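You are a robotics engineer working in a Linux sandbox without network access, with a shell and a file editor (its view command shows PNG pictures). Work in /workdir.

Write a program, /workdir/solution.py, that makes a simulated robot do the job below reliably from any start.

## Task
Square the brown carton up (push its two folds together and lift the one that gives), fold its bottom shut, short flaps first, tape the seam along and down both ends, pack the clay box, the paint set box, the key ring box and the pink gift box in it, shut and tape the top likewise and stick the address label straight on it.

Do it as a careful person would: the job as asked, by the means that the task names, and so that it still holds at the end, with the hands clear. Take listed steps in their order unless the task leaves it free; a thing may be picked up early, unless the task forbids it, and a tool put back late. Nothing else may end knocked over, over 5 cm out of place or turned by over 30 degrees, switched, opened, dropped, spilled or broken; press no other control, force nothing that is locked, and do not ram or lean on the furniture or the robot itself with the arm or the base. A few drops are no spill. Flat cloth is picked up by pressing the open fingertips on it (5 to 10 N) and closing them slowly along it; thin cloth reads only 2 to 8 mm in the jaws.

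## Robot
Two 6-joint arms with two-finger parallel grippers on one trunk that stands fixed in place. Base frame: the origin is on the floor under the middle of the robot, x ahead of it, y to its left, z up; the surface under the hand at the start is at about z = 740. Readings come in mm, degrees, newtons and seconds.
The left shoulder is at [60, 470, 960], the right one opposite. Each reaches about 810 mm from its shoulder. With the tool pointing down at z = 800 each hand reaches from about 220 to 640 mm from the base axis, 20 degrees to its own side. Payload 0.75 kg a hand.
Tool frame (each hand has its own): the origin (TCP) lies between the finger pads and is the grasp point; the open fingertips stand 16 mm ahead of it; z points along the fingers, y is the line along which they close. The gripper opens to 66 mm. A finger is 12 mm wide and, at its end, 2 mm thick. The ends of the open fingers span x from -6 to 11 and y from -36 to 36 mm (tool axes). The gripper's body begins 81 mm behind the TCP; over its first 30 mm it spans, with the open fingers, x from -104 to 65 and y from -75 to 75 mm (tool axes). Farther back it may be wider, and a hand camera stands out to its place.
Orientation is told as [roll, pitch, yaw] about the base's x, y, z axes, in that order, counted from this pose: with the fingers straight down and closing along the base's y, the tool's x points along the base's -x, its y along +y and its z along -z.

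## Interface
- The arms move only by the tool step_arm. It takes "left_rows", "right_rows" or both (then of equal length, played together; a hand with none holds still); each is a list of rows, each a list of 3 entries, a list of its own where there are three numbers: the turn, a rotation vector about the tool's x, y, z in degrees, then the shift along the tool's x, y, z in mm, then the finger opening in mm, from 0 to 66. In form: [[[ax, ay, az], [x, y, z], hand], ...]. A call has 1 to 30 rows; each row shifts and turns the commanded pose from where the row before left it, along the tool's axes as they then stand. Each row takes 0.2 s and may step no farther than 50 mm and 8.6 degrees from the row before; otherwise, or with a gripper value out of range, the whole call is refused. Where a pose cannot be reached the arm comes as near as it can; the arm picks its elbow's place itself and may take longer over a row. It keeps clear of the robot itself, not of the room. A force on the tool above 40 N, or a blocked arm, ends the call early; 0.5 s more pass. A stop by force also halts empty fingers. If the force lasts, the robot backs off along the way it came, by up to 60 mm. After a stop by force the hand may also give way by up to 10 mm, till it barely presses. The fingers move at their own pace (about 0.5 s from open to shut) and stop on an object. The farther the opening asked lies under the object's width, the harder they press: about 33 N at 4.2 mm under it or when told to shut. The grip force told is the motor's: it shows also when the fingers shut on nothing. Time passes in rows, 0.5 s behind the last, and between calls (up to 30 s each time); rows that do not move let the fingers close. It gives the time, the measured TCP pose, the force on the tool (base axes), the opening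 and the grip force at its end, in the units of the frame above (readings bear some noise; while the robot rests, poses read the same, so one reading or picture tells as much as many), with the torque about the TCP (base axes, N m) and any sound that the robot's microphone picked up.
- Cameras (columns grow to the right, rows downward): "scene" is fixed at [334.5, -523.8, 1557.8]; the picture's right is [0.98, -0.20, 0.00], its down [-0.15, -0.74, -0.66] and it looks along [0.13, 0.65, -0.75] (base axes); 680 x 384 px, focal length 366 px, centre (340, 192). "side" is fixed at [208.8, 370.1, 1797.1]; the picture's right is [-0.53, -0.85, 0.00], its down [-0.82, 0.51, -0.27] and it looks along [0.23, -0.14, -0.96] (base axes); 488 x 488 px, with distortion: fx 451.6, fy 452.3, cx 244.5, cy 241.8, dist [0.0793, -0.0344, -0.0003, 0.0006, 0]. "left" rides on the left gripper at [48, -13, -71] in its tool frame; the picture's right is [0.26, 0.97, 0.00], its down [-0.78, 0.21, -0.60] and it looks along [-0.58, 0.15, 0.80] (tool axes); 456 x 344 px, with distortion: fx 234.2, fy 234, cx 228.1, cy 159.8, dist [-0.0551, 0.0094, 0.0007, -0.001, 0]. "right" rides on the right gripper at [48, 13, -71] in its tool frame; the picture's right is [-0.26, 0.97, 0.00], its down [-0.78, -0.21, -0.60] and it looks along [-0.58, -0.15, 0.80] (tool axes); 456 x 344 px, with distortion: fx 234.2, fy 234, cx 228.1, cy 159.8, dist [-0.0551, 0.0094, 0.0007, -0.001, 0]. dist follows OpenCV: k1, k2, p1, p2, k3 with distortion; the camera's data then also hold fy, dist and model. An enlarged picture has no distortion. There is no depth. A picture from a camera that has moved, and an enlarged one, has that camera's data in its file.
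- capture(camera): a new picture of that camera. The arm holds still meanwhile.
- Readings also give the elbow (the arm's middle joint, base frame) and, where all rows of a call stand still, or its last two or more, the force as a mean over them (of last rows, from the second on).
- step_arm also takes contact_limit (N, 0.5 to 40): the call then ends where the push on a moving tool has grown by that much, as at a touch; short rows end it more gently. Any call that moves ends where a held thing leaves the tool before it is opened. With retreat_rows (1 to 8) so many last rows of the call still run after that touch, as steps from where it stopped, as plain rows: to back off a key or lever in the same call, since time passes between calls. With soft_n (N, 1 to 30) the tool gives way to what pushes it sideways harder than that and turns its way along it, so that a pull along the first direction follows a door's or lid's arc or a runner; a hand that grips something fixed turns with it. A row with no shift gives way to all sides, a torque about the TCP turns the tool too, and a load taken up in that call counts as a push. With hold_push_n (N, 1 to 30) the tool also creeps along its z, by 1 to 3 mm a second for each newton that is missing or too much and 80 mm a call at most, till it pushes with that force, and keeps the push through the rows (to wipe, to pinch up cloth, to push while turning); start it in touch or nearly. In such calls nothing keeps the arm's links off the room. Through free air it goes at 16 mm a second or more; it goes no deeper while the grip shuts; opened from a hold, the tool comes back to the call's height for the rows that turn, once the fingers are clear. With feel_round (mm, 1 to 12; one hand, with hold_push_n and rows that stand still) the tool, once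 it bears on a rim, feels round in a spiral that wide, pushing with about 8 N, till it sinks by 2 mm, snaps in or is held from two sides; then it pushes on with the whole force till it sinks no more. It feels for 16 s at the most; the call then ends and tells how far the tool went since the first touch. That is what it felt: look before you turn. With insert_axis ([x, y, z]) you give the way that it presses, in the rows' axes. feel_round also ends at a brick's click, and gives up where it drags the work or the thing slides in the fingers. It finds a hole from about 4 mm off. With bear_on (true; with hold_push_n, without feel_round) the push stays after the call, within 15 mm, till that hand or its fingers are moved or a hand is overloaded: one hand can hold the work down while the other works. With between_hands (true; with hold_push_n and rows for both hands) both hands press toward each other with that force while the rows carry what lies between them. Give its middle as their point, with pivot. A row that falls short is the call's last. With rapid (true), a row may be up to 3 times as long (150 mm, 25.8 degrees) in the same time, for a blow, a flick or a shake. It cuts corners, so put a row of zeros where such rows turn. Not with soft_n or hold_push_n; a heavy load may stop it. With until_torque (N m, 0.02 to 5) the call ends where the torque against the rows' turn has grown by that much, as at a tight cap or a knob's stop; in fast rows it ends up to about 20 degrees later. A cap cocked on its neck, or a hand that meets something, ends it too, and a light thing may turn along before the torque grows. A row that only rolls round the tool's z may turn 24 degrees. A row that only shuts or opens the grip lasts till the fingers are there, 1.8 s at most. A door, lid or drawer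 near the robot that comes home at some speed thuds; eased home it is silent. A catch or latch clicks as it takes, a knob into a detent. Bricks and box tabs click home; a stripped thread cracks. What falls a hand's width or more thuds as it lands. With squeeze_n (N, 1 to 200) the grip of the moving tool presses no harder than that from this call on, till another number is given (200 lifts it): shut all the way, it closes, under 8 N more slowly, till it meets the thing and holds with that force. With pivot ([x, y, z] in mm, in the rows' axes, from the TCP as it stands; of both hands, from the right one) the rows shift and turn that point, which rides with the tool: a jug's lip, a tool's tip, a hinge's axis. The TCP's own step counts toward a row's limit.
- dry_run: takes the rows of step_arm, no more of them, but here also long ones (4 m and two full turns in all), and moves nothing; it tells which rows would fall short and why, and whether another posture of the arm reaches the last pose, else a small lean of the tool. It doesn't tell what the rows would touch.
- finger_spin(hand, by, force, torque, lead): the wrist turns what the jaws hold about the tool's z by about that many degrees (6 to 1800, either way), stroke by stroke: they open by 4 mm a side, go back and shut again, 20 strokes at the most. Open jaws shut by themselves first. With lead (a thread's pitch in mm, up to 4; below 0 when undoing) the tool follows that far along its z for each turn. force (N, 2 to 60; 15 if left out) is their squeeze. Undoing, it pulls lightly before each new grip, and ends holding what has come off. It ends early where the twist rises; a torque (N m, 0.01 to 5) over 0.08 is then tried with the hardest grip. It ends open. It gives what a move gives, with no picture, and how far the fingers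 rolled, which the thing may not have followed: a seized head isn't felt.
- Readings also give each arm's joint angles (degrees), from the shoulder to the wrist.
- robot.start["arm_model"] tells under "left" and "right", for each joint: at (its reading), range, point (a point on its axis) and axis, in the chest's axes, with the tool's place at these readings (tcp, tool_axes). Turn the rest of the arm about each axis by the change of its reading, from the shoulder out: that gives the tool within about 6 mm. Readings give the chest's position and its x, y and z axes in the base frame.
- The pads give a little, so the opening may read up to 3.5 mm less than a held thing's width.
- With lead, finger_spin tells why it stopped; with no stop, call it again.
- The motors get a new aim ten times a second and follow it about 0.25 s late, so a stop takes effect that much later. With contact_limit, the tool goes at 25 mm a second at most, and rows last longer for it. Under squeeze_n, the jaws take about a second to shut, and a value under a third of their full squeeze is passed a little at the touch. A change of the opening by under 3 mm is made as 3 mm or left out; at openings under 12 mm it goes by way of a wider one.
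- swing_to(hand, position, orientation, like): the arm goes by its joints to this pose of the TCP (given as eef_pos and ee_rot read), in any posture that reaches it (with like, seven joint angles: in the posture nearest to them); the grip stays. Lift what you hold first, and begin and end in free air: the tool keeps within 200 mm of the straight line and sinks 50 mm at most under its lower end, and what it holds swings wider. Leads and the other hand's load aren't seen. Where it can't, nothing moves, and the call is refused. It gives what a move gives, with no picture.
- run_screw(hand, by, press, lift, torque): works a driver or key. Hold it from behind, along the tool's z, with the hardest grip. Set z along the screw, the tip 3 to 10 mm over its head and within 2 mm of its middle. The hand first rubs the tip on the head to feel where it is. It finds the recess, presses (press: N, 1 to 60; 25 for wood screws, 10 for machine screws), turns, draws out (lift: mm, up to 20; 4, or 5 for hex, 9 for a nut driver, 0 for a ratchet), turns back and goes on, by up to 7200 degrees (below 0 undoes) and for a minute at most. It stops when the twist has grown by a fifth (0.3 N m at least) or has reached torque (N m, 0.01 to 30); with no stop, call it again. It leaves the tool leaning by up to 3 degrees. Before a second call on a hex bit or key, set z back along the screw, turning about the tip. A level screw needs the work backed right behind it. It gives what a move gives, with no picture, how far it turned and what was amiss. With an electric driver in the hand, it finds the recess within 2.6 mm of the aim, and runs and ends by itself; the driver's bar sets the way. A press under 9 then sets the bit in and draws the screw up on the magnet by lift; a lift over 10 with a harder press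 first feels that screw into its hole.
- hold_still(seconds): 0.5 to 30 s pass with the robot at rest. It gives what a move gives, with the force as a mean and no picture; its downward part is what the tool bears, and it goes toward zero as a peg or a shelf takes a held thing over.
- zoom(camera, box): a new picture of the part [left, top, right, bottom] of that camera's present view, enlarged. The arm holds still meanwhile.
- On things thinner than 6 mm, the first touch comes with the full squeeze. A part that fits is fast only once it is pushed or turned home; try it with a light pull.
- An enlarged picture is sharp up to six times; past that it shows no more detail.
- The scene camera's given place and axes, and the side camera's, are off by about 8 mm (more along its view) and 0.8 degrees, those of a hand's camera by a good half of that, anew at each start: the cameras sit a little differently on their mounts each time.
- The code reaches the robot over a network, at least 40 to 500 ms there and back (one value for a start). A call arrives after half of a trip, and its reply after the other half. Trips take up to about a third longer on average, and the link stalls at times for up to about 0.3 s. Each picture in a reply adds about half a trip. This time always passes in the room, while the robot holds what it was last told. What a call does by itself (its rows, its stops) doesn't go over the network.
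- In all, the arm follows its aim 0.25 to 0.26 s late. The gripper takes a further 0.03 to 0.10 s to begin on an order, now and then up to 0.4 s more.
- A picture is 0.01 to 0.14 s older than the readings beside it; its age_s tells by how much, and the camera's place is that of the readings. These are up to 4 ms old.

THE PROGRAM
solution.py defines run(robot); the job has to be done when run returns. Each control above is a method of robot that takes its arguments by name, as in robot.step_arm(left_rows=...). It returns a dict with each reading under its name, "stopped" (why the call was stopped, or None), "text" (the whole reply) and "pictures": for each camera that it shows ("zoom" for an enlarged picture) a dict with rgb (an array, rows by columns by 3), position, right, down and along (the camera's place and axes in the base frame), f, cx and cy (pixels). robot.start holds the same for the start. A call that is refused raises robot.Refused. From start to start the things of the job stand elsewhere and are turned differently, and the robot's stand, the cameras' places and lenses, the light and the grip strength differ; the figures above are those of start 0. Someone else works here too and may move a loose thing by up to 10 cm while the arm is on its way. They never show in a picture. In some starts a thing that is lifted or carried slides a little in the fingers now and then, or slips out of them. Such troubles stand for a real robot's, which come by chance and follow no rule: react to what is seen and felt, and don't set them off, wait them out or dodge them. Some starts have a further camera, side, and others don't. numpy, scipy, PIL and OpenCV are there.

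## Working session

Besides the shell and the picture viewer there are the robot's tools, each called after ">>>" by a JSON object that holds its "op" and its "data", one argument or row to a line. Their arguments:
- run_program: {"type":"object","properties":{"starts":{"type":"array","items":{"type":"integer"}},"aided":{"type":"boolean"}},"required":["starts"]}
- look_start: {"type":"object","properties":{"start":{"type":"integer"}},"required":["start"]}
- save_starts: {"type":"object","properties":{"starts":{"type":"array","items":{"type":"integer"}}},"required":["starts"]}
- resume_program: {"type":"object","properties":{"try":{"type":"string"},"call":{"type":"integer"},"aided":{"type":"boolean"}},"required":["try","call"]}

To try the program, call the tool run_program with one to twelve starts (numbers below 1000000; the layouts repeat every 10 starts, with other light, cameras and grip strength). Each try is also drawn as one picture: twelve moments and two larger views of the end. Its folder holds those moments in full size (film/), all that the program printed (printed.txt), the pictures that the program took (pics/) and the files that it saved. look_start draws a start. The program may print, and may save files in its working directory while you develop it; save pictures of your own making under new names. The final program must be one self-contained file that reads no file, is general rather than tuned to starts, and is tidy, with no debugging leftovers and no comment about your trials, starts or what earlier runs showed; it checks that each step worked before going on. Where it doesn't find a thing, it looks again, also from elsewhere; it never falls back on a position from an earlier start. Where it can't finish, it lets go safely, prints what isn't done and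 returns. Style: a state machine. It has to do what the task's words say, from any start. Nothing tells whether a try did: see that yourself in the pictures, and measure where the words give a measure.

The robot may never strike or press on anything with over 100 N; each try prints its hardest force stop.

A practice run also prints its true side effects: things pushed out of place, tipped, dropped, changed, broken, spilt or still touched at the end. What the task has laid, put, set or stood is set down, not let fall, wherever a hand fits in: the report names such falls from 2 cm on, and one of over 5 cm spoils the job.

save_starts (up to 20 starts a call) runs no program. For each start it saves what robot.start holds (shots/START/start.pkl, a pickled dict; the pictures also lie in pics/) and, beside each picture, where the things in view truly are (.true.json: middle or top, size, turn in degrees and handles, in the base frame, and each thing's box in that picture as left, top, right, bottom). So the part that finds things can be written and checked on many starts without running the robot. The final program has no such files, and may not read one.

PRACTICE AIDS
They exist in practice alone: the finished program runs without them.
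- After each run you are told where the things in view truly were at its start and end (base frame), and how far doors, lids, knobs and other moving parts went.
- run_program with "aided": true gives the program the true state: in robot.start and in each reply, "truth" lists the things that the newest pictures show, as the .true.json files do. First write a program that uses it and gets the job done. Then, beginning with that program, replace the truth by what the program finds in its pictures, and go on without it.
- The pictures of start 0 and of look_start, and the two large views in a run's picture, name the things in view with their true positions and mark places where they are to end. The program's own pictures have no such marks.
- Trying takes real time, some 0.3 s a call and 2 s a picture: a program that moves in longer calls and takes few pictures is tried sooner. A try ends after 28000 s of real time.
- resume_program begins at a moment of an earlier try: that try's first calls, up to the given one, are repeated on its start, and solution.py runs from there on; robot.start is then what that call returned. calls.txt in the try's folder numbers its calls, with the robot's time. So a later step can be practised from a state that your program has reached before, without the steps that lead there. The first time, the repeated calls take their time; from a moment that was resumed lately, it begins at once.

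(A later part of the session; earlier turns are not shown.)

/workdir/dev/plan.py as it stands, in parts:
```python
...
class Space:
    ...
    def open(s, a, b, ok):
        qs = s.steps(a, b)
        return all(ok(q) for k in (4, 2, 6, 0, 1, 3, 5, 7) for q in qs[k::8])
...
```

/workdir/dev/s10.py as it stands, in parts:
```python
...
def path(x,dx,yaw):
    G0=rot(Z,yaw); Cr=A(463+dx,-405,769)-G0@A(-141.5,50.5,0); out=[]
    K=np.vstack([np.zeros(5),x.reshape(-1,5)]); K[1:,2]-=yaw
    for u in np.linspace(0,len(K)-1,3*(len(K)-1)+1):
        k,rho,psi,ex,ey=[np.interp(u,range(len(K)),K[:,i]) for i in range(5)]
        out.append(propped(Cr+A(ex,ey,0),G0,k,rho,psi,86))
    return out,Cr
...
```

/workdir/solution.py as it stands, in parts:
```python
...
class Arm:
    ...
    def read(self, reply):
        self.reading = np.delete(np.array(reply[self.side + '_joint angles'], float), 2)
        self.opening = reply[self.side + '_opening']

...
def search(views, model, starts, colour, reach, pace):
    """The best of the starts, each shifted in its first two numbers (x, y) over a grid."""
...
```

```bash
cd /workdir; sed -n '/def take_box/,/def put_box/p' dev/src/g_job.py; python3 - <<'E'
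import glob,os,cv2,numpy as np
rows=[]
for s,(a,b) in {151:(355,412),153:(308,365),160:(333,388)}.items():
    L=[l.split() for l in open(f'runs/129_start{s}/calls.txt')]
    F=sorted(glob.glob(f'runs/129_start{s}/pics/*.png'),key=lambda f:int(os.path.basename(f).split('_')[0]))
    print(s,[ (l[0],l[1],l[3][0]) for l in L[a:b]])
    print(len(F), sum(l[3] in('capture','zoom') for l in L), [os.path.basename(f) for f in F[:8]])
E
```

```text
    def take_box(self):
        """Pick up the next box, after a last look from close by in case it has been moved."""
        if not self.unpacked:
            self.done.add(PACKED)
            return self.true_up
        name = self.unpacked[0]
        self.park(RIGHT)
        self.find(name, LEFT, self.place[name], 130)
        pick = self.box_grip(name)
        self.go(LEFT, pick.shifted(Z * 70).having(jaw=66))
        self.move(LEFT, pick.shifted(Z * 37), step=10)
        kind, found = KINDS[name], self.place[name]
        now = fit([self.picture(LEFT)], kind.at, found, (4, 4, 2, 1), kind.colour, (9, 5, 3, 3), step=3)
        if now.share < .4 or norm((now.x - found)[:2]) > 7:
            self.shift(LEFT, Z * 70)
            return self.take_box
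        self.move(LEFT, pick.shifted((now.x - found)[:3] * (1, 1, 0)), step=6)
        self.settle(LEFT)
        self.grip(LEFT, 0)
        check(abs(self.left.opening - SIZES[name][1] + 1) < 5, f'the {name} is not between the fingers')
        self.left.held = np.array([(x, 0, 18, 34) for x in (-30, 0, 30)], float)
        del self.obstacles[name]
        self.shift(LEFT, Z * 60, step=10)
        return self.put_box

    def put_box(self):
151 [('356', '769.0', 'c'), ('357', '769.4', 'z'), ('358', '769.9', 'z'), ('359', '771.5', 's'), ('360', '771.7', 'c'), ('361', '772.8', 's'), ('362', '775.2', 's'), ('363', '775.4', 'c'), ('364', '778.0', 's'), ('365', '778.3', 'c'), ('366', '780.8', 's'), ('367', '782.3', 's'), ('368', '782.6', 'c'), ('369', '784.9', 's'), ('370', '785.8', 's'), ('371', '786.9', 's'), ('372', '787.9', 's'), ('373', '789.4', 's'), ('374', '791.4', 's'), ('375', '796.6', 's'), ('376', '799.0', 's'), ('377', '801.1', 's'), ('378', '802.7', 's'), ('379', '806.2', 's'), ('380', '808.9', 's'), ('381', '809.1', 'c'), ('382', '809.5', 'z'), ('383', '809.8', 'z'), ('384', '811.5', 's'), ('385', '811.7', 'c'), ('386', '812.8', 's'), ('387', '815.0', 's'), ('388', '815.2', 'c'), ('389', '818.3', 's'), ('390', '818.5', 'c'), ('391', '821.4', 's'), ('392', '823.0', 's'), ('393', '823.2', 'c'), ('394', '825.6', 's'), ('395', '826.5', 's'), ('396', '827.5', 's'), ('397', '828.5', 's'), ('398', '830.0', 's'), ('399', '832.0', 's'), ('400', '837.0', 's'), ('401', '839.1', 's'), ('402', '841.3', 's'), ('403', '842.8', 's'), ('404', '846.2', 's'), ('405', '848.6', 's'), ('406', '848.8', 'c'), ('407', '849.2', 'z'), ('408', '849.6', 'z'), ('409', '851.3', 's'), ('410', '851.6', 'c'), ('411', '852.7', 's'), ('412', '853.0', 'c')]
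149 145 ['000_scene.png', '000_left.png', '000_right.png', '000_side.png', '006_scene.png', '007_side.png', '008_zoom.png', '009_zoom.png']
153 [('309', '717.9', 's'), ('310', '719.6', 's'), ('311', '723.6', 's'), ('312', '726.4', 's'), ('313', '726.7', 'c'), ('314', '727.3', 'z'), ('315', '727.8', 'z'), ('316', '729.5', 's'), ('317', '729.8', 'c'), ('318', '731.0', 's'), ('319', '733.5', 's'), ('320', '733.9', 'c'), ('321', '736.2', 's'), ('322', '737.8', 's'), ('323', '738.2', 'c'), ('324', '740.6', 's'), ('325', '741.6', 's'), ('326', '743.2', 's'), ('327', '745.2', 's'), ('328', '750.4', 's'), ('329', '753.1', 's'), ('330', '755.3', 's'), ('331', '757.3', 's'), ('332', '761.5', 's'), ('333', '763.7', 's'), ('334', '764.0', 'c'), ('335', '764.5', 'z'), ('336', '765.1', 'z'), ('337', '766.8', 's'), ('338', '767.1', 'c'), ('339', '768.3', 's'), ('340', '771.2', 's'), ('341', '771.5', 'c'), ('342', '773.9', 's'), ('343', '774.2', 'c'), ('344', '776.4', 's'), ('345', '778.1', 's'), ('346', '778.4', 'c'), ('347', '780.8', 's'), ('348', '781.9', 's'), ('349', '782.9', 's'), ('350', '783.9', 's'), ('351', '785.5', 's'), ('352', '787.6', 's'), ('353', '791.4', 's'), ('354', '793.8', 's'), ('355', '796.1', 's'), ('356', '798.1', 's'), ('357', '801.8', 's'), ('358', '804.3', 's'), ('359', '804.7', 'c'), ('360', '805.2', 'z'), ('361', '805.7', 'z'), ('362', '807.5', 's'), ('363', '807.9', 'c'), ('364', '809.0', 's'), ('365', '812.3', 's')]
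144 140 ['000_scene.png', '000_left.png', '000_right.png', '000_side.png', '006_scene.png', '007_side.png', '008_zoom.png', '009_zoom.png']
160 [('334', '797.5', 'z'), ('335', '798.2', 'z'), ('336', '800.0', 's'), ('337', '800.5', 'c'), ('338', '801.8', 's'), ('339', '804.5', 's'), ('340', '804.9', 'c'), ('341', '808.3', 's'), ('342', '808.7', 'c'), ('343', '811.0', 's'), ('344', '812.7', 's'), ('345', '813.2', 'c'), ('346', '815.8', 's'), ('347', '817.0', 's'), ('348', '818.3', 's'), ('349', '819.4', 's'), ('350', '821.0', 's'), ('351', '823.2', 's'), ('352', '827.1', 's'), ('353', '829.7', 's'), ('354', '832.1', 's'), ('355', '833.8', 's'), ('356', '837.6', 's'), ('357', '840.2', 's'), ('358', '840.7', 'c'), ('359', '841.3', 'z'), ('360', '841.9', 'z'), ('361', '843.8', 's'), ('362', '844.2', 'c'), ('363', '845.6', 's'), ('364', '848.1', 's'), ('365', '848.5', 'c'), ('366', '851.9', 's'), ('367', '852.4', 'c'), ('368', '854.8', 's'), ('369', '856.5', 's'), ('370', '856.9', 'c'), ('371', '859.4', 's'), ('372', '860.4', 's'), ('373', '862.2', 's'), ('374', '864.4', 's'), ('375', '867.7', 's'), ('376', '870.1', 's'), ('377', '872.4', 's'), ('378', '874.0', 's'), ('379', '877.5', 's'), ('380', '879.7', 's'), ('381', '880.1', 'c'), ('382', '880.7', 'z'), ('383', '881.4', 'z'), ('384', '883.7', 's'), ('385', '884.1', 'c'), ('386', '885.5', 's'), ('387', '885.9', 'c'), ('388', '889.2', 's')]
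145 141 ['000_scene.png', '000_left.png', '000_right.png', '000_side.png', '006_scene.png', '007_side.png', '008_zoom.png', '009_zoom.png']
```

```bash
cd /workdir; python3 - <<'E'
import glob,os,cv2,numpy as np
rows=[]
for s,(a,b) in {151:(368,415),153:(323,372),160:(345,392)}.items():
    L=[l.split() for l in open(f'runs/129_start{s}/calls.txt')]
    F=sorted(glob.glob(f'runs/129_start{s}/pics/*.png'),key=lambda f:int(os.path.basename(f).split('_')[0]))[4:]
    C=[int(l[0]) for l in L if l[3] in('capture','zoom')]
    sel=[(c,f) for c,f in zip(C,F) if a<=c<=b and 'left' in f][:8]
    ims=[]
    for c,f in sel:
        im=cv2.resize(cv2.imread(f),(380,287)); cv2.putText(im,f'{s} call {c}',(4,20),0,.6,(0,255,255),2); ims.append(im)
    while len(ims)<8: ims.append(np.zeros_like(ims[0]))
    rows+= [np.hstack(ims[:4]),np.hstack(ims[4:])]
cv2.imwrite('pics/m.png',np.vstack(rows))
E
```

```text
(no output)
```

View /workdir/pics/m.png

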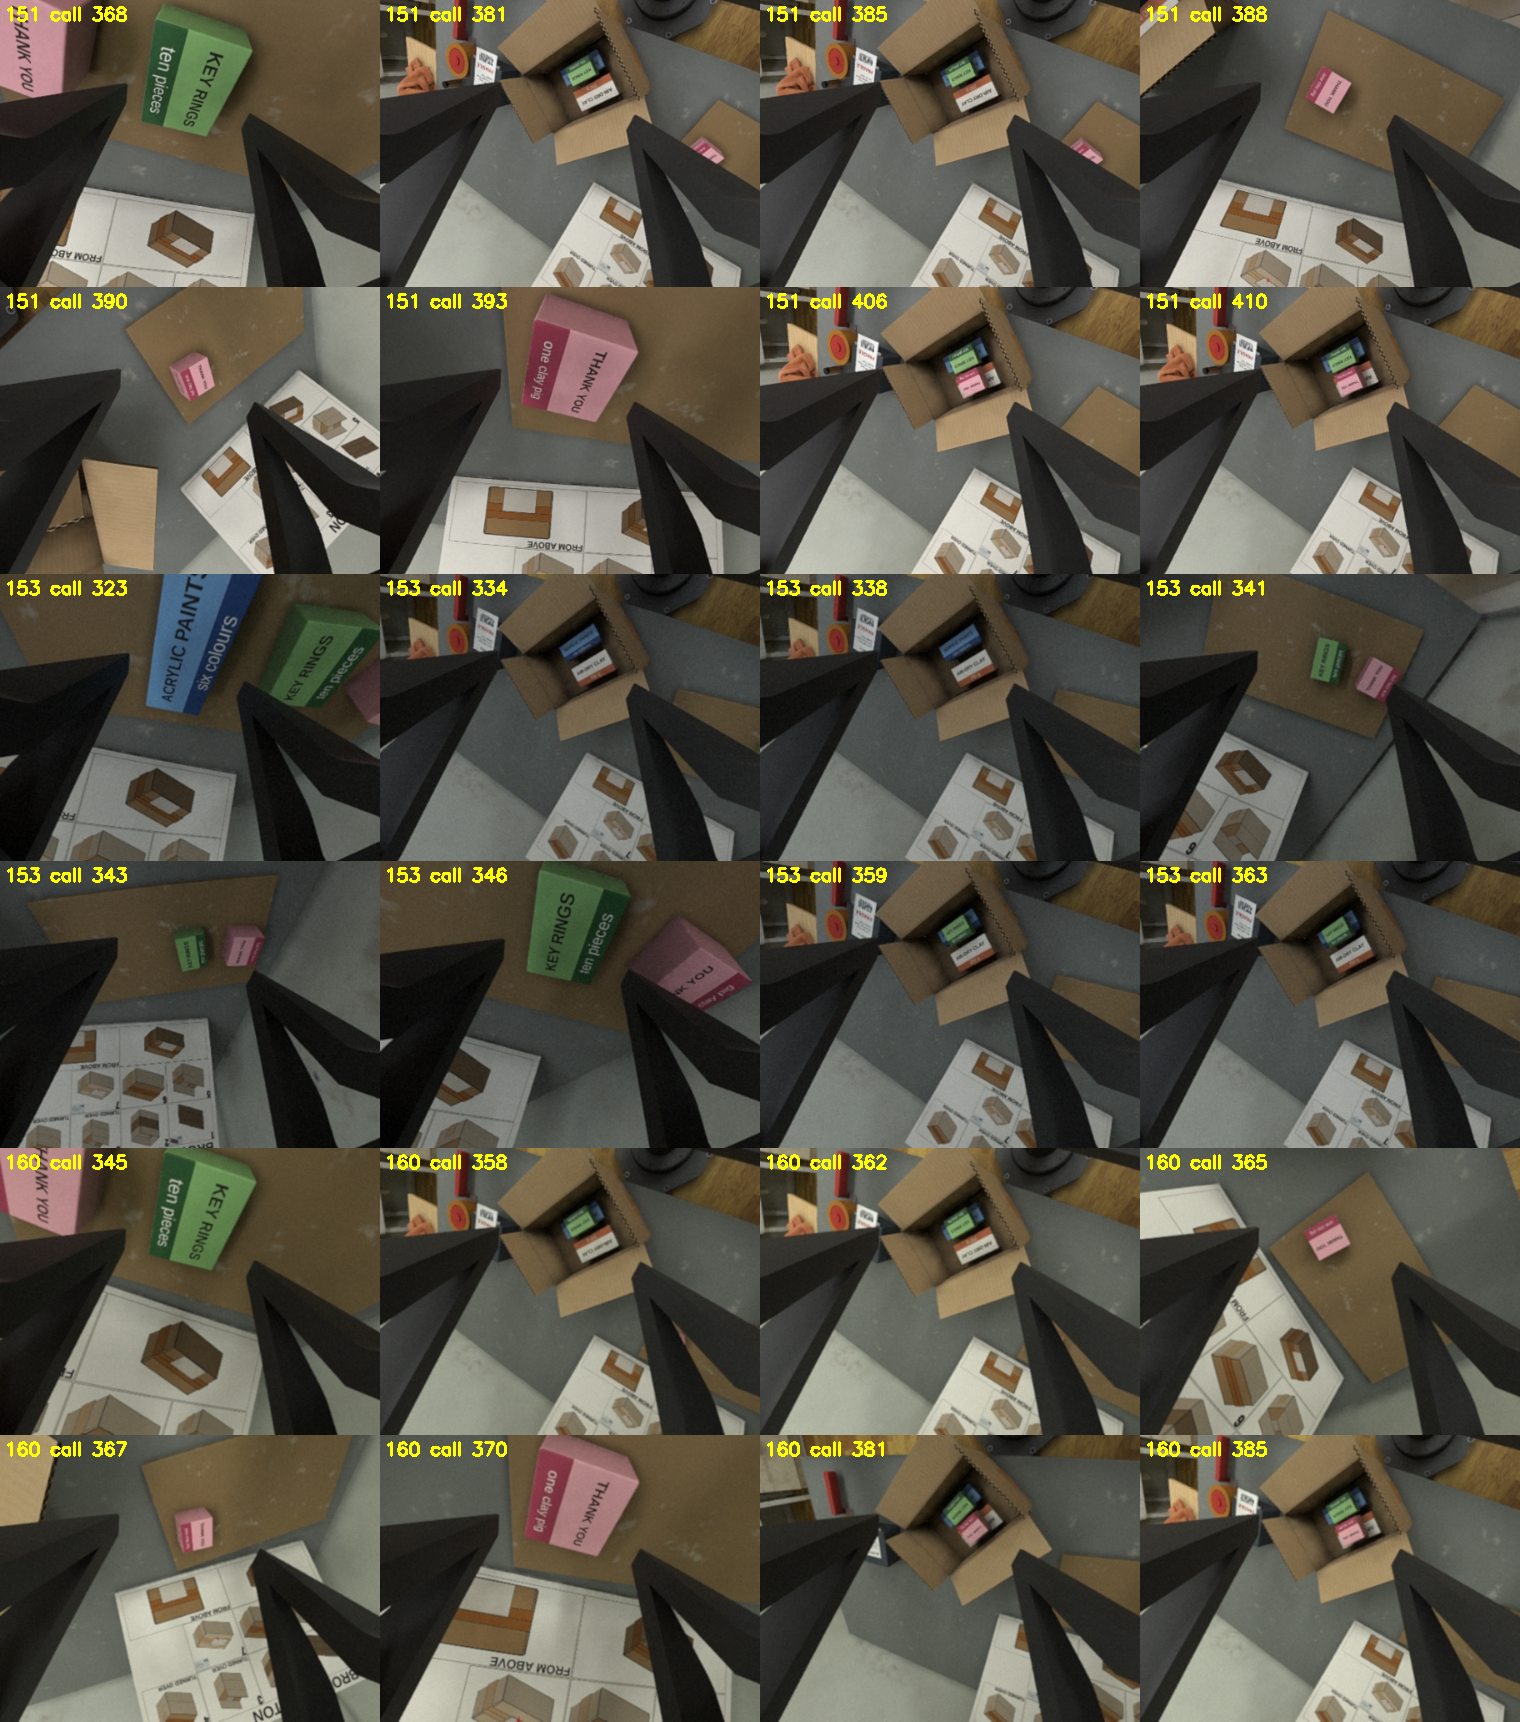

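```bash
cd /workdir; cmp solution.py dev/clean_129.py && echo same; python3 - <<'E'
import ast,re,tokenize,io,collections
s=open('solution.py').read(); t=ast.parse(s)
words=collections.Counter(tok.string for tok in tokenize.generate_tokens(io.StringIO(s).readline) if tok.type==tokenize.NAME)
defs=[n.name for n in ast.walk(t) if isinstance(n,(ast.FunctionDef,ast.ClassDef))]
print('unused defs',[d for d in defs if words[d]<2 and not d.startswith('__')])
top=[x.id for n in t.body if isinstance(n,ast.Assign) for tg in n.targets for x in ast.walk(tg) if isinstance(x,ast.Name)]
print('unused globals',[d for d in top if words[d]<2])
imps=[a.asname or a.name for n in t.body if isinstance(n,(ast.Import,ast.ImportFrom)) for a in n.names]
print('unused imports',[d for d in imps if words[d]<2])
for i,l in enumerate(s.splitlines(),1):
    if re.search(r'trial|\bruns?\b|\bstarts\b|debug|TODO|earlier|print\(',l): print(i,l.strip()[:118])
E
head -32 solution.py
```

```text
same
unused defs []
unused globals []
unused imports []
646 def search(views, model, starts, colour, reach, pace):
647 """The best of the starts, each shifted in its first two numbers (x, y) over a grid."""
651 for x in starts:
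710 run, hinge = corners[(i + 1) % 4] - corner, HINGES[i % 2]
711 along = unit(run)
713 shape.append((corner - Z * hinge, run, Z * 2 * hinge, out * CARD))
716 shape.append((corner + along * 3 + up * hinge + (out * CARD - face) / 2, run - along * 6,
876 starts = [guess.numbers + np.eye(8)[2] * turn for guess in some for turn in (0, -8, 8, -18, 18)]
877 return fit(views, model, search(views, model, starts, kraft, 130, 9), spread, kraft, (16, 12, 8, 5, 3, 3))
1944 starts = [wanted + np.eye(5)[2] * turn for turn in range(-24, 25, 8)]
1945 start = search(views, hanging_label, starts, white, 24, 4)
2026 def run(self):
2044 print(f'{state.__name__}: {trouble}')
2050 print('Not done: ' + '; '.join(undone) if undone else 'All done.')
2053 def run(robot):
2054 Job(robot).run()
"""Square, shut, tape, pack and label a carton with two arms.

The job is a state machine (class Job). It stands on four layers: geometry, a controller for the soft arms,
a planner for moves through free air, and vision that fits the outlines of known shapes to the pictures.
Lengths are in mm, angles in degrees, forces in newtons; vectors are in the base frame unless said otherwise.
"""
import math
from collections import Counter
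from contextlib import suppress
from typing import NamedTuple

import cv2
import numpy as np
from scipy.spatial.transform import Rotation

# ------------------------------------------------------------------------------------------------------------- geometry

X, Y, Z = np.eye(3)
ZERO = np.zeros(3)
DOWN = np.diag([-1., 1., -1.])
TIP = np.array([0., 0., 16.])
norm = np.linalg.norm


def vec(*values):
    return np.array(values, float)


def sin(angle):
    return math.sin(math.radians(angle))
```

>>> {"op": "run_program", "data": {
  "starts": [271,382,493,504,615,726,837,948,1059,2170,3284,4397]
}}

```text
start 271: the program ran to its end; ended at 1146 s after 591 calls; force stops 0; side effects: none; picture: runs/130_start271/film.png
truly, at the start (base frame, mm): brown carton middle [430.0, 100.0, 742.0], turned -90.0 degrees; clay box middle [464.0, 557.0, 765.0], turned -4.0 degrees; brown carton inside top [385.0, 100.0, 818.0], turned -90.0 degrees; paint set box middle [453.0, 478.0, 763.0], turned -11.0 degrees; key ring box middle [443.0, 399.0, 761.0], turned -1.0 degrees; pink gift box middle [433.0, 319.0, 767.0], turned -14.0 degrees; address label middle [469.0, -250.0, 815.0], turned -90.0 degrees; brown carton back bottom flap middle [341.0, -50.0, 751.0], turned to 0.0 degrees (shut 90.0, open 0.0); brown carton right bottom flap middle [345.0, -85.0, 744.0], turned to -0.0 degrees (shut 90.0, open 0.0); brown carton front bottom flap middle [341.0, 100.0, 742.0], turned to 0.0 degrees (shut 90.0, open 0.0); brown carton back wall middle [430.0, -50.0, 751.0], turned to 178.0 degrees (shut 90.0, open 0.0); brown carton left bottom flap middle [345.0, 135.0, 748.0], turned to 0.0 degrees (shut 90.0, open 0.0); order ware board middle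 [443.0, 439.0, 744.0], turned -7.0 degrees; brown carton left wall middle [430.0, 135.0, 748.0], turned to 2.0 degrees (shut 90.0, open 0.0); brown carton back top flap middle [519.0, -50.0, 751.0], turned to 0.0 degrees (shut 90.0, open 0.0); door lever middle [89.0, 671.0, 1021.0], turned to -0.0 degrees (shut 0.0, open 40.0)
truly, at the end (base frame, mm): brown carton middle [372.0, -92.0, 792.0], turned 140.0 degrees; clay box middle [435.0, -3.0, 763.0], turned -39.0 degrees; brown carton inside top [421.0, -33.0, 748.0], turned 140.0 degrees; paint set box middle [400.0, -57.0, 761.0], turned -40.0 degrees; key ring box middle [400.0, -47.0, 787.0], turned -42.0 degrees; pink gift box middle [437.0, -10.0, 797.0], turned -41.0 degrees; address label middle [411.0, -46.0, 845.0], turned -130.0 degrees; brown carton front top flap middle [397.0, -63.0, 843.0], turned to 90.5 degrees (shut 90.0, open 0.0); brown carton back top flap middle [441.0, 0.0, 843.0], turned to 90.7 degrees (shut 90.0, open 0.0); brown carton left top flap middle [475.0, -80.0, 831.0], turned to 102.0 degrees (shut 90.0, open 0.0); brown carton right top flap middle [362.0, 18.0, 830.0], turned to 103.9 degrees (shut 90.0, open 0.0); brown carton left wall middle [505.0, -103.0, 792.0], turned to 87.5 degrees (shut 90.0, open 0.0); brown carton back wall middle [465.0, 30.0, 792.0], turned to 92.5 degrees (shut 90.0, open 0.0); brown carton right wall middle [333.0, 40.0, 792.0], turned to 87.5 degrees (shut 90.0, open 0.0); brown carton front bottom flap middle [397.0, -63.0, 742.0], turned to 90.0 degrees (shut 90.0, open 0.0); brown carton left bottom flap middle [474.0, -79.0, 745.0], turned to 89.7 degrees (shut 90.0, open 0.0)
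truly, parts that move: brown carton back bottom flap turns from 90 (shut) to 0 (open) degrees: 0 at the start, -2.7 to 90.7 on the way, 90 at the end; brown carton right bottom flap turns from 90 (shut) to 0 (open) degrees: -0 at the start, -2.5 to 172 on the way, 89.7 at the end; brown carton front bottom flap turns from 90 (shut) to 0 (open) degrees: 0 at the start, -5.4 to 90.8 on the way, 90 at the end; brown carton back wall turns from 90 (shut) to 0 (open) degrees: 178 at the start, 70.9 to 178 on the way, 92.5 at the end; brown carton left bottom flap turns from 90 (shut) to 0 (open) degrees: 0 at the start, -0.8 to 172 on the way, 89.7 at the end; brown carton left wall turns from 90 (shut) to 0 (open) degrees: 2 at the start, 2 to 109.1 on the way, 87.5 at the end; brown carton back top flap turns from 90 (shut) to 0 (open) degrees: 0 at the start, -112.3 to 90.8 on the way, 90.7 at the end; door lever turns from 0 (shut) to 40 (open) degrees: -0 at the start, -0 to -0 on the way, -0 at the end
All done.

start 382: the program ran to its end; ended at 1157 s after 564 calls; force stops 0; side effects: none; picture: runs/130_start382/film.png
truly, at the start (base frame, mm): brown carton middle [448.0, 87.0, 742.0], turned -97.0 degrees; clay box middle [449.0, 291.0, 765.0], turned 175.0 degrees; brown carton inside top [404.0, 92.0, 818.0], turned -97.0 degrees; paint set box middle [460.0, 370.0, 763.0], turned 168.0 degrees; key ring box middle [471.0, 449.0, 761.0], turned 178.0 degrees; pink gift box middle [482.0, 528.0, 767.0], turned 165.0 degrees; address label middle [481.0, -255.0, 815.0], turned -96.0 degrees; brown carton back bottom flap middle [342.0, -51.0, 751.0], turned to 0.0 degrees (shut 90.0, open 0.0); brown carton right bottom flap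 middle [341.0, -87.0, 744.0], turned to -0.0 degrees (shut 90.0, open 0.0); order ware board middle [471.0, 409.0, 744.0], turned 172.0 degrees; brown carton front bottom flap middle [360.0, 98.0, 742.0], turned to 0.0 degrees (shut 90.0, open 0.0); brown carton back wall middle [430.0, -62.0, 751.0], turned to 178.0 degrees (shut 90.0, open 0.0); brown carton left bottom flap middle [368.0, 132.0, 748.0], turned to 0.0 degrees (shut 90.0, open 0.0); brown carton right wall middle [425.0, -97.0, 744.0], turned to 2.0 degrees (shut 90.0, open 0.0); brown carton left wall middle [452.0, 122.0, 748.0], turned to 2.0 degrees (shut 90.0, open 0.0); brown carton back top flap middle [518.0, -73.0, 751.0], turned to 0.0 degrees (shut 90.0, open 0.0)
truly, at the end (base frame, mm): brown carton middle [368.0, -93.0, 792.0], turned 140.0 degrees; clay box middle [434.0, -8.0, 763.0], turned 139.0 degrees; brown carton inside top [417.0, -34.0, 748.0], turned 140.0 degrees; paint set box middle [394.0, -58.0, 761.0], turned 140.0 degrees; key ring box middle [397.0, -50.0, 787.0], turned 139.0 degrees; pink gift box middle [430.0, -10.0, 797.0], turned 141.0 degrees; address label middle [406.0, -49.0, 845.0], turned -130.0 degrees; brown carton front top flap middle [392.0, -64.0, 843.0], turned to 90.5 degrees (shut 90.0, open 0.0); brown carton back top flap middle [438.0, -1.0, 843.0], turned to 90.7 degrees (shut 90.0, open 0.0); brown carton left top flap middle [472.0, -82.0, 831.0], turned to 101.8 degrees (shut 90.0, open 0.0); brown carton right top flap middle [359.0, 16.0, 830.0], turned to 103.2 degrees (shut 90.0, open 0.0); brown carton left wall middle [501.0, -105.0, 792.0], turned to 88.0 degrees (shut 90.0, open 0.0); brown carton back wall middle [463.0, 28.0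, 792.0], turned to 92.0 degrees (shut 90.0, open 0.0); brown carton right wall middle [330.0, 40.0, 792.0], turned to 88.0 degrees (shut 90.0, open 0.0); brown carton front bottom flap middle [392.0, -64.0, 742.0], turned to 90.0 degrees (shut 90.0, open 0.0); brown carton left bottom flap middle [471.0, -81.0, 745.0], turned to 89.7 degrees (shut 90.0, open 0.0)
truly, parts that move: brown carton back bottom flap turns from 90 (shut) to 0 (open) degrees: 0 at the start, -3.5 to 90.7 on the way, 90 at the end; brown carton right bottom flap turns from 90 (shut) to 0 (open) degrees: -0 at the start, -0.3 to 172 on the way, 89.9 at the end; brown carton front bottom flap turns from 90 (shut) to 0 (open) degrees: 0 at the start, -4.9 to 90.7 on the way, 90 at the end; brown carton back wall turns from 90 (shut) to 0 (open) degrees: 178 at the start, 70.4 to 178 on the way, 92 at the end; brown carton left bottom flap turns from 90 (shut) to 0 (open) degrees: 0 at the start, -0.6 to 172 on the way, 89.7 at the end; brown carton right wall turns from 90 (shut) to 0 (open) degrees: 2 at the start, 2 to 109.6 on the way, 88 at the end; brown carton left wall turns from 90 (shut) to 0 (open) degrees: 2 at the start, 2 to 109.6 on the way, 88 at the end; brown carton back top flap turns from 90 (shut) to 0 (open) degrees: 0 at the start, -109.6 to 90.8 on the way, 90.7 at the end
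All done.

start 493: the program ran to its end; ended at 1218 s after 587 calls; force stops 0; side effects: none; picture: runs/130_start493/film.png
truly, at the start (base frame, mm): brown carton middle [460.0, 105.0, 742.0], turned -106.0 degrees; clay box middle [467.0, 301.0, 765.0], turned -167.0 degrees; brown carton inside top [417.0, 117.0, 818.0], turned -106.0 degrees; paint set box middle [453.0, 380.0, 763.0], turned -174.0 degrees; key ring box middle [439.0, 458.0, 761.0], turned -164.0 degrees; pink gift box middle [425.0, 537.0, 767.0], turned -177.0 degrees; address label middle [423.0, -260.0, 815.0], turned -94.0 degrees; brown carton back bottom flap middle [334.0, -15.0, 751.0], turned to 0.0 degrees (shut 90.0, open 0.0); brown carton back wall middle [420.0, -39.0, 751.0], turned to 178.0 degrees (shut 90.0, open 0.0); brown carton front bottom flap middle [374.0, 129.0, 742.0], turned to 0.0 degrees (shut 90.0, open 0.0); order ware board middle [451.0, 420.0, 744.0], turned -170.0 degrees; brown carton left bottom flap middle [387.0, 162.0, 748.0], turned to 0.0 degrees (shut 90.0, open 0.0); brown carton back top flap middle [505.0, -63.0, 751.0], turned to 0.0 degrees (shut 90.0, open 0.0); brown carton left wall middle [469.0, 139.0, 748.0], turned to 2.0 degrees (shut 90.0, open 0.0); label feeder middle [449.0, -262.0, 777.0], turned -94.0 degrees; brown carton front top flap middle [545.0, 82.0, 742.0], turned to 0.0 degrees (shut 90.0, open 0.0)
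truly, at the end (base frame, mm): brown carton middle [375.0, -103.0, 792.0], turned 139.0 degrees; clay box middle [445.0, -19.0, 763.0], turned 140.0 degrees; brown carton inside top [425.0, -45.0, 748.0], turned 139.0 degrees; paint set box middle [403.0, -69.0, 761.0], turned 139.0 degrees; key ring box middle [407.0, -61.0, 787.0], turned 138.0 degrees; pink gift box middle [443.0, -20.0, 797.0], turned 141.0 degrees; address label middle [413.0, -57.0, 845.0], turned -129.0 degrees; brown carton front top flap middle [400.0, -74.0, 843.0], turned to 90.4 degrees (shut 90.0, open 0.0); brown carton back top flap middle [446.0, -11.0, 843.0], turned to 90.6 degrees (shut 90.0, open 0.0); brown carton left top flap middle [478.0, -92.0, 831.0], turned to 101.7 degrees (shut 90.0, open 0.0); brown carton right top flap middle [367.0, 7.0, 831.0], turned to 102.0 degrees (shut 90.0, open 0.0); brown carton left wall middle [508.0, -115.0, 792.0], turned to 87.4 degrees (shut 90.0, open 0.0); brown carton back wall middle [470.0, 18.0, 792.0], turned to 92.6 degrees (shut 90.0, open 0.0); brown carton right wall middle [338.0, 30.0, 792.0], turned to 87.4 degrees (shut 90.0, open 0.0); brown carton front bottom flap middle [400.0, -74.0, 742.0], turned to 90.0 degrees (shut 90.0, open 0.0); brown carton left bottom flap middle [478.0, -92.0, 745.0], turned to 89.7 degrees (shut 90.0, open 0.0)
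truly, parts that move: brown carton back bottom flap turns from 90 (shut) to 0 (open) degrees: 0 at the start, -2.4 to 90.7 on the way, 90 at the end; brown carton back wall turns from 90 (shut) to 0 (open) degrees: 178 at the start, 70.3 to 178 on the way, 92.6 at the end; brown carton front bottom flap turns from 90 (shut) to 0 (open) degrees: 0 at the start, -3.2 to 90.7 on the way, 90 at the end; brown carton left bottom flap turns from 90 (shut) to 0 (open) degrees: 0 at the start, -1.3 to 172 on the way, 89.7 at the end; brown carton back top flap turns from 90 (shut) to 0 (open) degrees: 0 at the start, -113.5 to 90.7 on the way, 90.6 at the end; brown carton left wall turns from 90 (shut) to 0 (open) degrees: 2 at the start, 2 to 109.7 on the way, 87.4 at the end; brown carton front top flap turns from 90 (shut) to 0 (open) degrees: 0 at the start, -119.7 to 90.6 on the way, 90.4 at the end; door lever turns from 0 (shut) to 40 (open) degrees: -0 at the start, -0 to -0 on the way, -0 at the end
All done.

start 504: the program ran to its end; ended at 1139 s after 563 calls; force stops 0; side effects: none; picture: runs/130_start504/film.png
truly, at the start (base frame, mm): brown carton middle [430.0, 100.0, 742.0], turned -90.0 degrees; clay box middle [341.0, 411.0, 765.0], turned 111.0 degrees; brown carton inside top [385.0, 100.0, 818.0], turned -90.0 degrees; paint set box middle [417.0, 436.0, 763.0], turned 104.0 degrees; key ring box middle [493.0, 461.0, 761.0], turned 114.0 degrees; pink gift box middle [568.0, 487.0, 767.0], turned 101.0 degrees; address label middle [469.0, -250.0, 815.0], turned -90.0 degrees; red tape gun middle [454.0, -405.0, 769.0], turned 0.0 degrees; order ware board middle [456.0, 444.0, 744.0], turned 108.0 degrees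; orange t-shirt middle [694.0, -658.0, 772.0], its own corners (two of the hem, then the upper outer ends) [[689.0, -579.0, 741.0], [698.0, -651.0, 741.0], [596.0, -708.0, 741.0], [771.0, -604.0, 741.0]], the middle of its top edge [672.0, -742.0, 745.0], 21% lying open; door lever middle [89.0, 671.0, 1021.0], turned to -0.0 degrees (shut 0.0, open 40.0); label feeder middle [495.0, -250.0, 777.0], turned -90.0 degrees; brown carton left bottom flap middle [345.0, 135.0, 748.0], turned to 0.0 degrees (shut 90.0, open 0.0); brown carton left wall middle [430.0, 135.0, 748.0], turned to 2.0 degrees (shut 90.0, open 0.0); carton leaflet middle [755.0, 350.0, 873.0], turned -90.0 degrees; brown carton left top flap middle [515.0, 135.0, 748.0], turned to 0.0 degrees (shut 90.0, open 0.0)
truly, at the end (base frame, mm): brown carton middle [371.0, -91.0, 792.0], turned 140.0 degrees; clay box middle [439.0, -3.0, 763.0], turned 138.0 degrees; brown carton inside top [420.0, -33.0, 748.0], turned 140.0 degrees; paint set box middle [398.0, -56.0, 761.0], turned 140.0 degrees; key ring box middle [395.0, -53.0, 787.0], turned 142.0 degrees; pink gift box middle [429.0, -7.0, 797.0], turned 53.0 degrees; address label middle [408.0, -46.0, 845.0], turned -130.0 degrees; brown carton front top flap middle [396.0, -62.0, 843.0], turned to 90.5 degrees (shut 90.0, open 0.0); brown carton back top flap middle [440.0, 1.0, 843.0], turned to 90.7 degrees (shut 90.0, open 0.0); brown carton left top flap middle [474.0, -79.0, 831.0], turned to 102.0 degrees (shut 90.0, open 0.0); brown carton right top flap middle [361.0, 18.0, 830.0], turned to 103.7 degrees (shut 90.0, open 0.0); brown carton left wall middle [504.0, -102.0, 792.0], turned to 87.5 degrees (shut 90.0, open 0.0);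 brown carton back wall middle [465.0, 30.0, 792.0], turned to 92.5 degrees (shut 90.0, open 0.0); brown carton right wall middle [332.0, 41.0, 792.0], turned to 87.5 degrees (shut 90.0, open 0.0); brown carton front bottom flap middle [396.0, -62.0, 742.0], turned to 90.0 degrees (shut 90.0, open 0.0); brown carton left bottom flap middle [474.0, -79.0, 745.0], turned to 89.7 degrees (shut 90.0, open 0.0)
truly, parts that move: door lever turns from 0 (shut) to 40 (open) degrees: -0 at the start, -0 to -0 on the way, -0 at the end; brown carton left bottom flap turns from 90 (shut) to 0 (open) degrees: 0 at the start, -0.4 to 172 on the way, 89.7 at the end; brown carton left wall turns from 90 (shut) to 0 (open) degrees: 2 at the start, 2 to 108.2 on the way, 87.5 at the end; brown carton left top flap turns from 90 (shut) to 0 (open) degrees: 0 at the start, 0 to 172 on the way, 102 at the end; brown carton front bottom flap turns from 90 (shut) to 0 (open) degrees: 0 at the start, 0 to 90.7 on the way, 90 at the end; brown carton front top flap turns from 90 (shut) to 0 (open) degrees: 0 at the start, -120.4 to 90.7 on the way, 90.5 at the end; brown carton back bottom flap turns from 90 (shut) to 0 (open) degrees: 0 at the start, -2.9 to 90.7 on the way, 90 at the end; brown carton back wall turns from 90 (shut) to 0 (open) degrees: 178 at the start, 71.8 to 178 on the way, 92.5 at the end
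All done.

start 615: the program ran to its end; ended at 1224 s after 577 calls; force stops 0; side effects: none; picture: runs/130_start615/film.png
truly, at the start (base frame, mm): brown carton middle [480.0, 100.0, 742.0], turned -90.0 degrees; clay box middle [462.0, 573.0, 765.0], turned 0.0 degrees; brown carton inside top [435.0, 100.0, 818.0], turned -90.0 degrees; paint set box middle [458.0, 494.0, 763.0], turned -7.0 degrees; key ring box middle [454.0, 414.0, 761.0], turned 3.0 degrees; pink gift box middle [451.0, 334.0, 767.0], turned -10.0 degrees; address label middle [519.0, -250.0, 815.0], turned -90.0 degrees; order ware board middle [451.0, 454.0, 744.0], turned -3.0 degrees; brown carton back bottom flap middle [391.0, -50.0, 751.0], turned to 0.0 degrees (shut 90.0, open 0.0); brown carton front bottom flap middle [391.0, 100.0, 742.0], turned to 0.0 degrees (shut 90.0, open 0.0); brown carton left bottom flap middle [395.0, 135.0, 748.0], turned to 0.0 degrees (shut 90.0, open 0.0); brown carton back wall middle [480.0, -50.0, 751.0], turned to 178.0 degrees (shut 90.0, open 0.0); door lever middle [139.0, 671.0, 1021.0], turned to -0.0 degrees (shut 0.0, open 40.0); brown carton left wall middle [480.0, 135.0, 748.0], turned to 2.0 degrees (shut 90.0, open 0.0); brown carton back top flap middle [569.0, -50.0, 751.0], turned to 0.0 degrees (shut 90.0, open 0.0); brown carton left top flap middle [565.0, 135.0, 748.0], turned to 0.0 degrees (shut 90.0, open 0.0)
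truly, at the end (base frame, mm): brown carton middle [365.0, -59.0, 792.0], turned 141.0 degrees; clay box middle [429.0, 32.0, 763.0], turned -40.0 degrees; brown carton inside top [414.0, 1.0, 748.0], turned 141.0 degrees; paint set box middle [391.0, -21.0, 761.0], turned -39.0 degrees; key ring box middle [395.0, -17.0, 787.0], turned -40.0 degrees; pink gift box middle [427.0, 28.0, 797.0], turned -40.0 degrees; address label middle [403.0, -13.0, 845.0], turned -129.0 degrees; brown carton front top flap middle [389.0, -29.0, 843.0], turned to 90.4 degrees (shut 90.0, open 0.0); brown carton back top flap middle [433.0, 35.0, 843.0], turned to 90.5 degrees (shut 90.0, open 0.0); brown carton left top flap middle [468.0, -45.0, 833.0], turned to 99.9 degrees (shut 90.0, open 0.0); brown carton right top flap middle [354.0, 51.0, 832.0], turned to 100.1 degrees (shut 90.0, open 0.0); brown carton left wall middle [498.0, -67.0, 792.0], turned to 87.5 degrees (shut 90.0, open 0.0); brown carton back wall middle [457.0, 65.0, 792.0], turned to 92.5 degrees (shut 90.0, open 0.0); brown carton right wall middle [324.0, 73.0, 792.0], turned to 87.5 degrees (shut 90.0, open 0.0); brown carton front bottom flap middle [389.0, -29.0, 742.0], turned to 90.0 degrees (shut 90.0, open 0.0); brown carton left bottom flap middle [468.0, -44.0, 745.0], turned to 89.7 degrees (shut 90.0, open 0.0)
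truly, parts that move: brown carton back bottom flap turns from 90 (shut) to 0 (open) degrees: 0 at the start, -3.9 to 90.7 on the way, 90 at the end; brown carton front bottom flap turns from 90 (shut) to 0 (open) degrees: 0 at the start, 0 to 90.6 on the way, 90 at the end; brown carton left bottom flap turns from 90 (shut) to 0 (open) degrees: 0 at the start, -0.3 to 172 on the way, 89.7 at the end; brown carton back wall turns from 90 (shut) to 0 (open) degrees: 178 at the start, 69.6 to 178 on the way, 92.5 at the end; door lever turns from 0 (shut) to 40 (open) degrees: -0 at the start, -0 to -0 on the way, -0 at the end; brown carton left wall turns from 90 (shut) to 0 (open) degrees: 2 at the start, 2 to 110.4 on the way, 87.5 at the end; brown carton back top flap turns from 90 (shut) to 0 (open) degrees: 0 at the start, -113.9 to 90.6 on the way, 90.5 at the end; brown carton left top flap turns from 90 (shut) to 0 (open) degrees: 0 at the start, 0 to 172 on the way, 99.9 at the end
All done.

start 726: the program ran to its end; ended at 1277 s after 562 calls; force stops 0; side effects: none; picture: runs/130_start726/film.png
truly, at the start (base frame, mm): brown carton middle [430.0, 100.0, 742.0], turned -90.0 degrees; clay box middle [434.0, 284.0, 765.0], turned 179.0 degrees; brown carton inside top [385.0, 100.0, 818.0], turned -90.0 degrees; paint set box middle [439.0, 364.0, 763.0], turned 172.0 degrees; key ring box middle [445.0, 444.0, 761.0], turned -178.0 degrees; pink gift box middle [451.0, 524.0, 767.0], turned 169.0 degrees; address label middle [469.0, -250.0, 815.0], turned -90.0 degrees; brown carton back bottom flap middle [341.0, -50.0, 751.0], turned to 0.0 degrees (shut 90.0, open 0.0); order ware board middle [447.0, 404.0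, 744.0], turned 176.0 degrees; brown carton right bottom flap middle [345.0, -85.0, 744.0], turned to -0.0 degrees (shut 90.0, open 0.0); brown carton front bottom flap middle [341.0, 100.0, 742.0], turned to 0.0 degrees (shut 90.0, open 0.0); brown carton back wall middle [430.0, -50.0, 751.0], turned to 178.0 degrees (shut 90.0, open 0.0); brown carton left bottom flap middle [345.0, 135.0, 748.0], turned to 0.0 degrees (shut 90.0, open 0.0); brown carton left wall middle [430.0, 135.0, 748.0], turned to 2.0 degrees (shut 90.0, open 0.0); brown carton back top flap middle [519.0, -50.0, 751.0], turned to 0.0 degrees (shut 90.0, open 0.0); brown carton left top flap middle [515.0, 135.0, 748.0], turned to 0.0 degrees (shut 90.0, open 0.0)
truly, at the end (base frame, mm): brown carton middle [374.0, -89.0, 792.0], turned 140.0 degrees; clay box middle [448.0, -2.0, 763.0], turned 138.0 degrees; brown carton inside top [423.0, -30.0, 748.0], turned 140.0 degrees; paint set box middle [405.0, -56.0, 761.0], turned 141.0 degrees; key ring box middle [402.0, -54.0, 787.0], turned 142.0 degrees; address label middle [413.0, -44.0, 845.0], turned -129.0 degrees; brown carton front top flap middle [399.0, -60.0, 843.0], turned to 90.4 degrees (shut 90.0, open 0.0); brown carton back top flap middle [443.0, 3.0, 843.0], turned to 90.6 degrees (shut 90.0, open 0.0); brown carton left top flap middle [477.0, -77.0, 832.0], turned to 100.7 degrees (shut 90.0, open 0.0); brown carton right top flap middle [364.0, 20.0, 831.0], turned to 102.6 degrees (shut 90.0, open 0.0); brown carton left wall middle [507.0, -99.0, 792.0], turned to 87.5 degrees (shut 90.0, open 0.0); brown carton back wall middle [467.0, 33.0, 792.0], turned to 92.5 degrees (shut 90.0, open 0.0); brown carton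 right wall middle [335.0, 43.0, 792.0], turned to 87.5 degrees (shut 90.0, open 0.0); brown carton front bottom flap middle [399.0, -60.0, 742.0], turned to 90.0 degrees (shut 90.0, open 0.0); brown carton left bottom flap middle [477.0, -76.0, 745.0], turned to 89.7 degrees (shut 90.0, open 0.0); brown carton back bottom flap middle [443.0, 3.0, 742.0], turned to 90.0 degrees (shut 90.0, open 0.0)
truly, parts that move: brown carton back bottom flap turns from 90 (shut) to 0 (open) degrees: 0 at the start, -4.6 to 90.9 on the way, 90 at the end; brown carton right bottom flap turns from 90 (shut) to 0 (open) degrees: -0 at the start, -0.5 to 172 on the way, 89.7 at the end; brown carton front bottom flap turns from 90 (shut) to 0 (open) degrees: 0 at the start, -1.5 to 90.9 on the way, 90 at the end; brown carton back wall turns from 90 (shut) to 0 (open) degrees: 178 at the start, 70.3 to 178 on the way, 92.5 at the end; brown carton left bottom flap turns from 90 (shut) to 0 (open) degrees: 0 at the start, -0.5 to 172 on the way, 89.7 at the end; brown carton left wall turns from 90 (shut) to 0 (open) degrees: 2 at the start, 2 to 109.7 on the way, 87.5 at the end; brown carton back top flap turns from 90 (shut) to 0 (open) degrees: 0 at the start, -112.1 to 90.8 on the way, 90.6 at the end; brown carton left top flap turns from 90 (shut) to 0 (open) degrees: 0 at the start, 0 to 172 on the way, 100.7 at the end
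All done.

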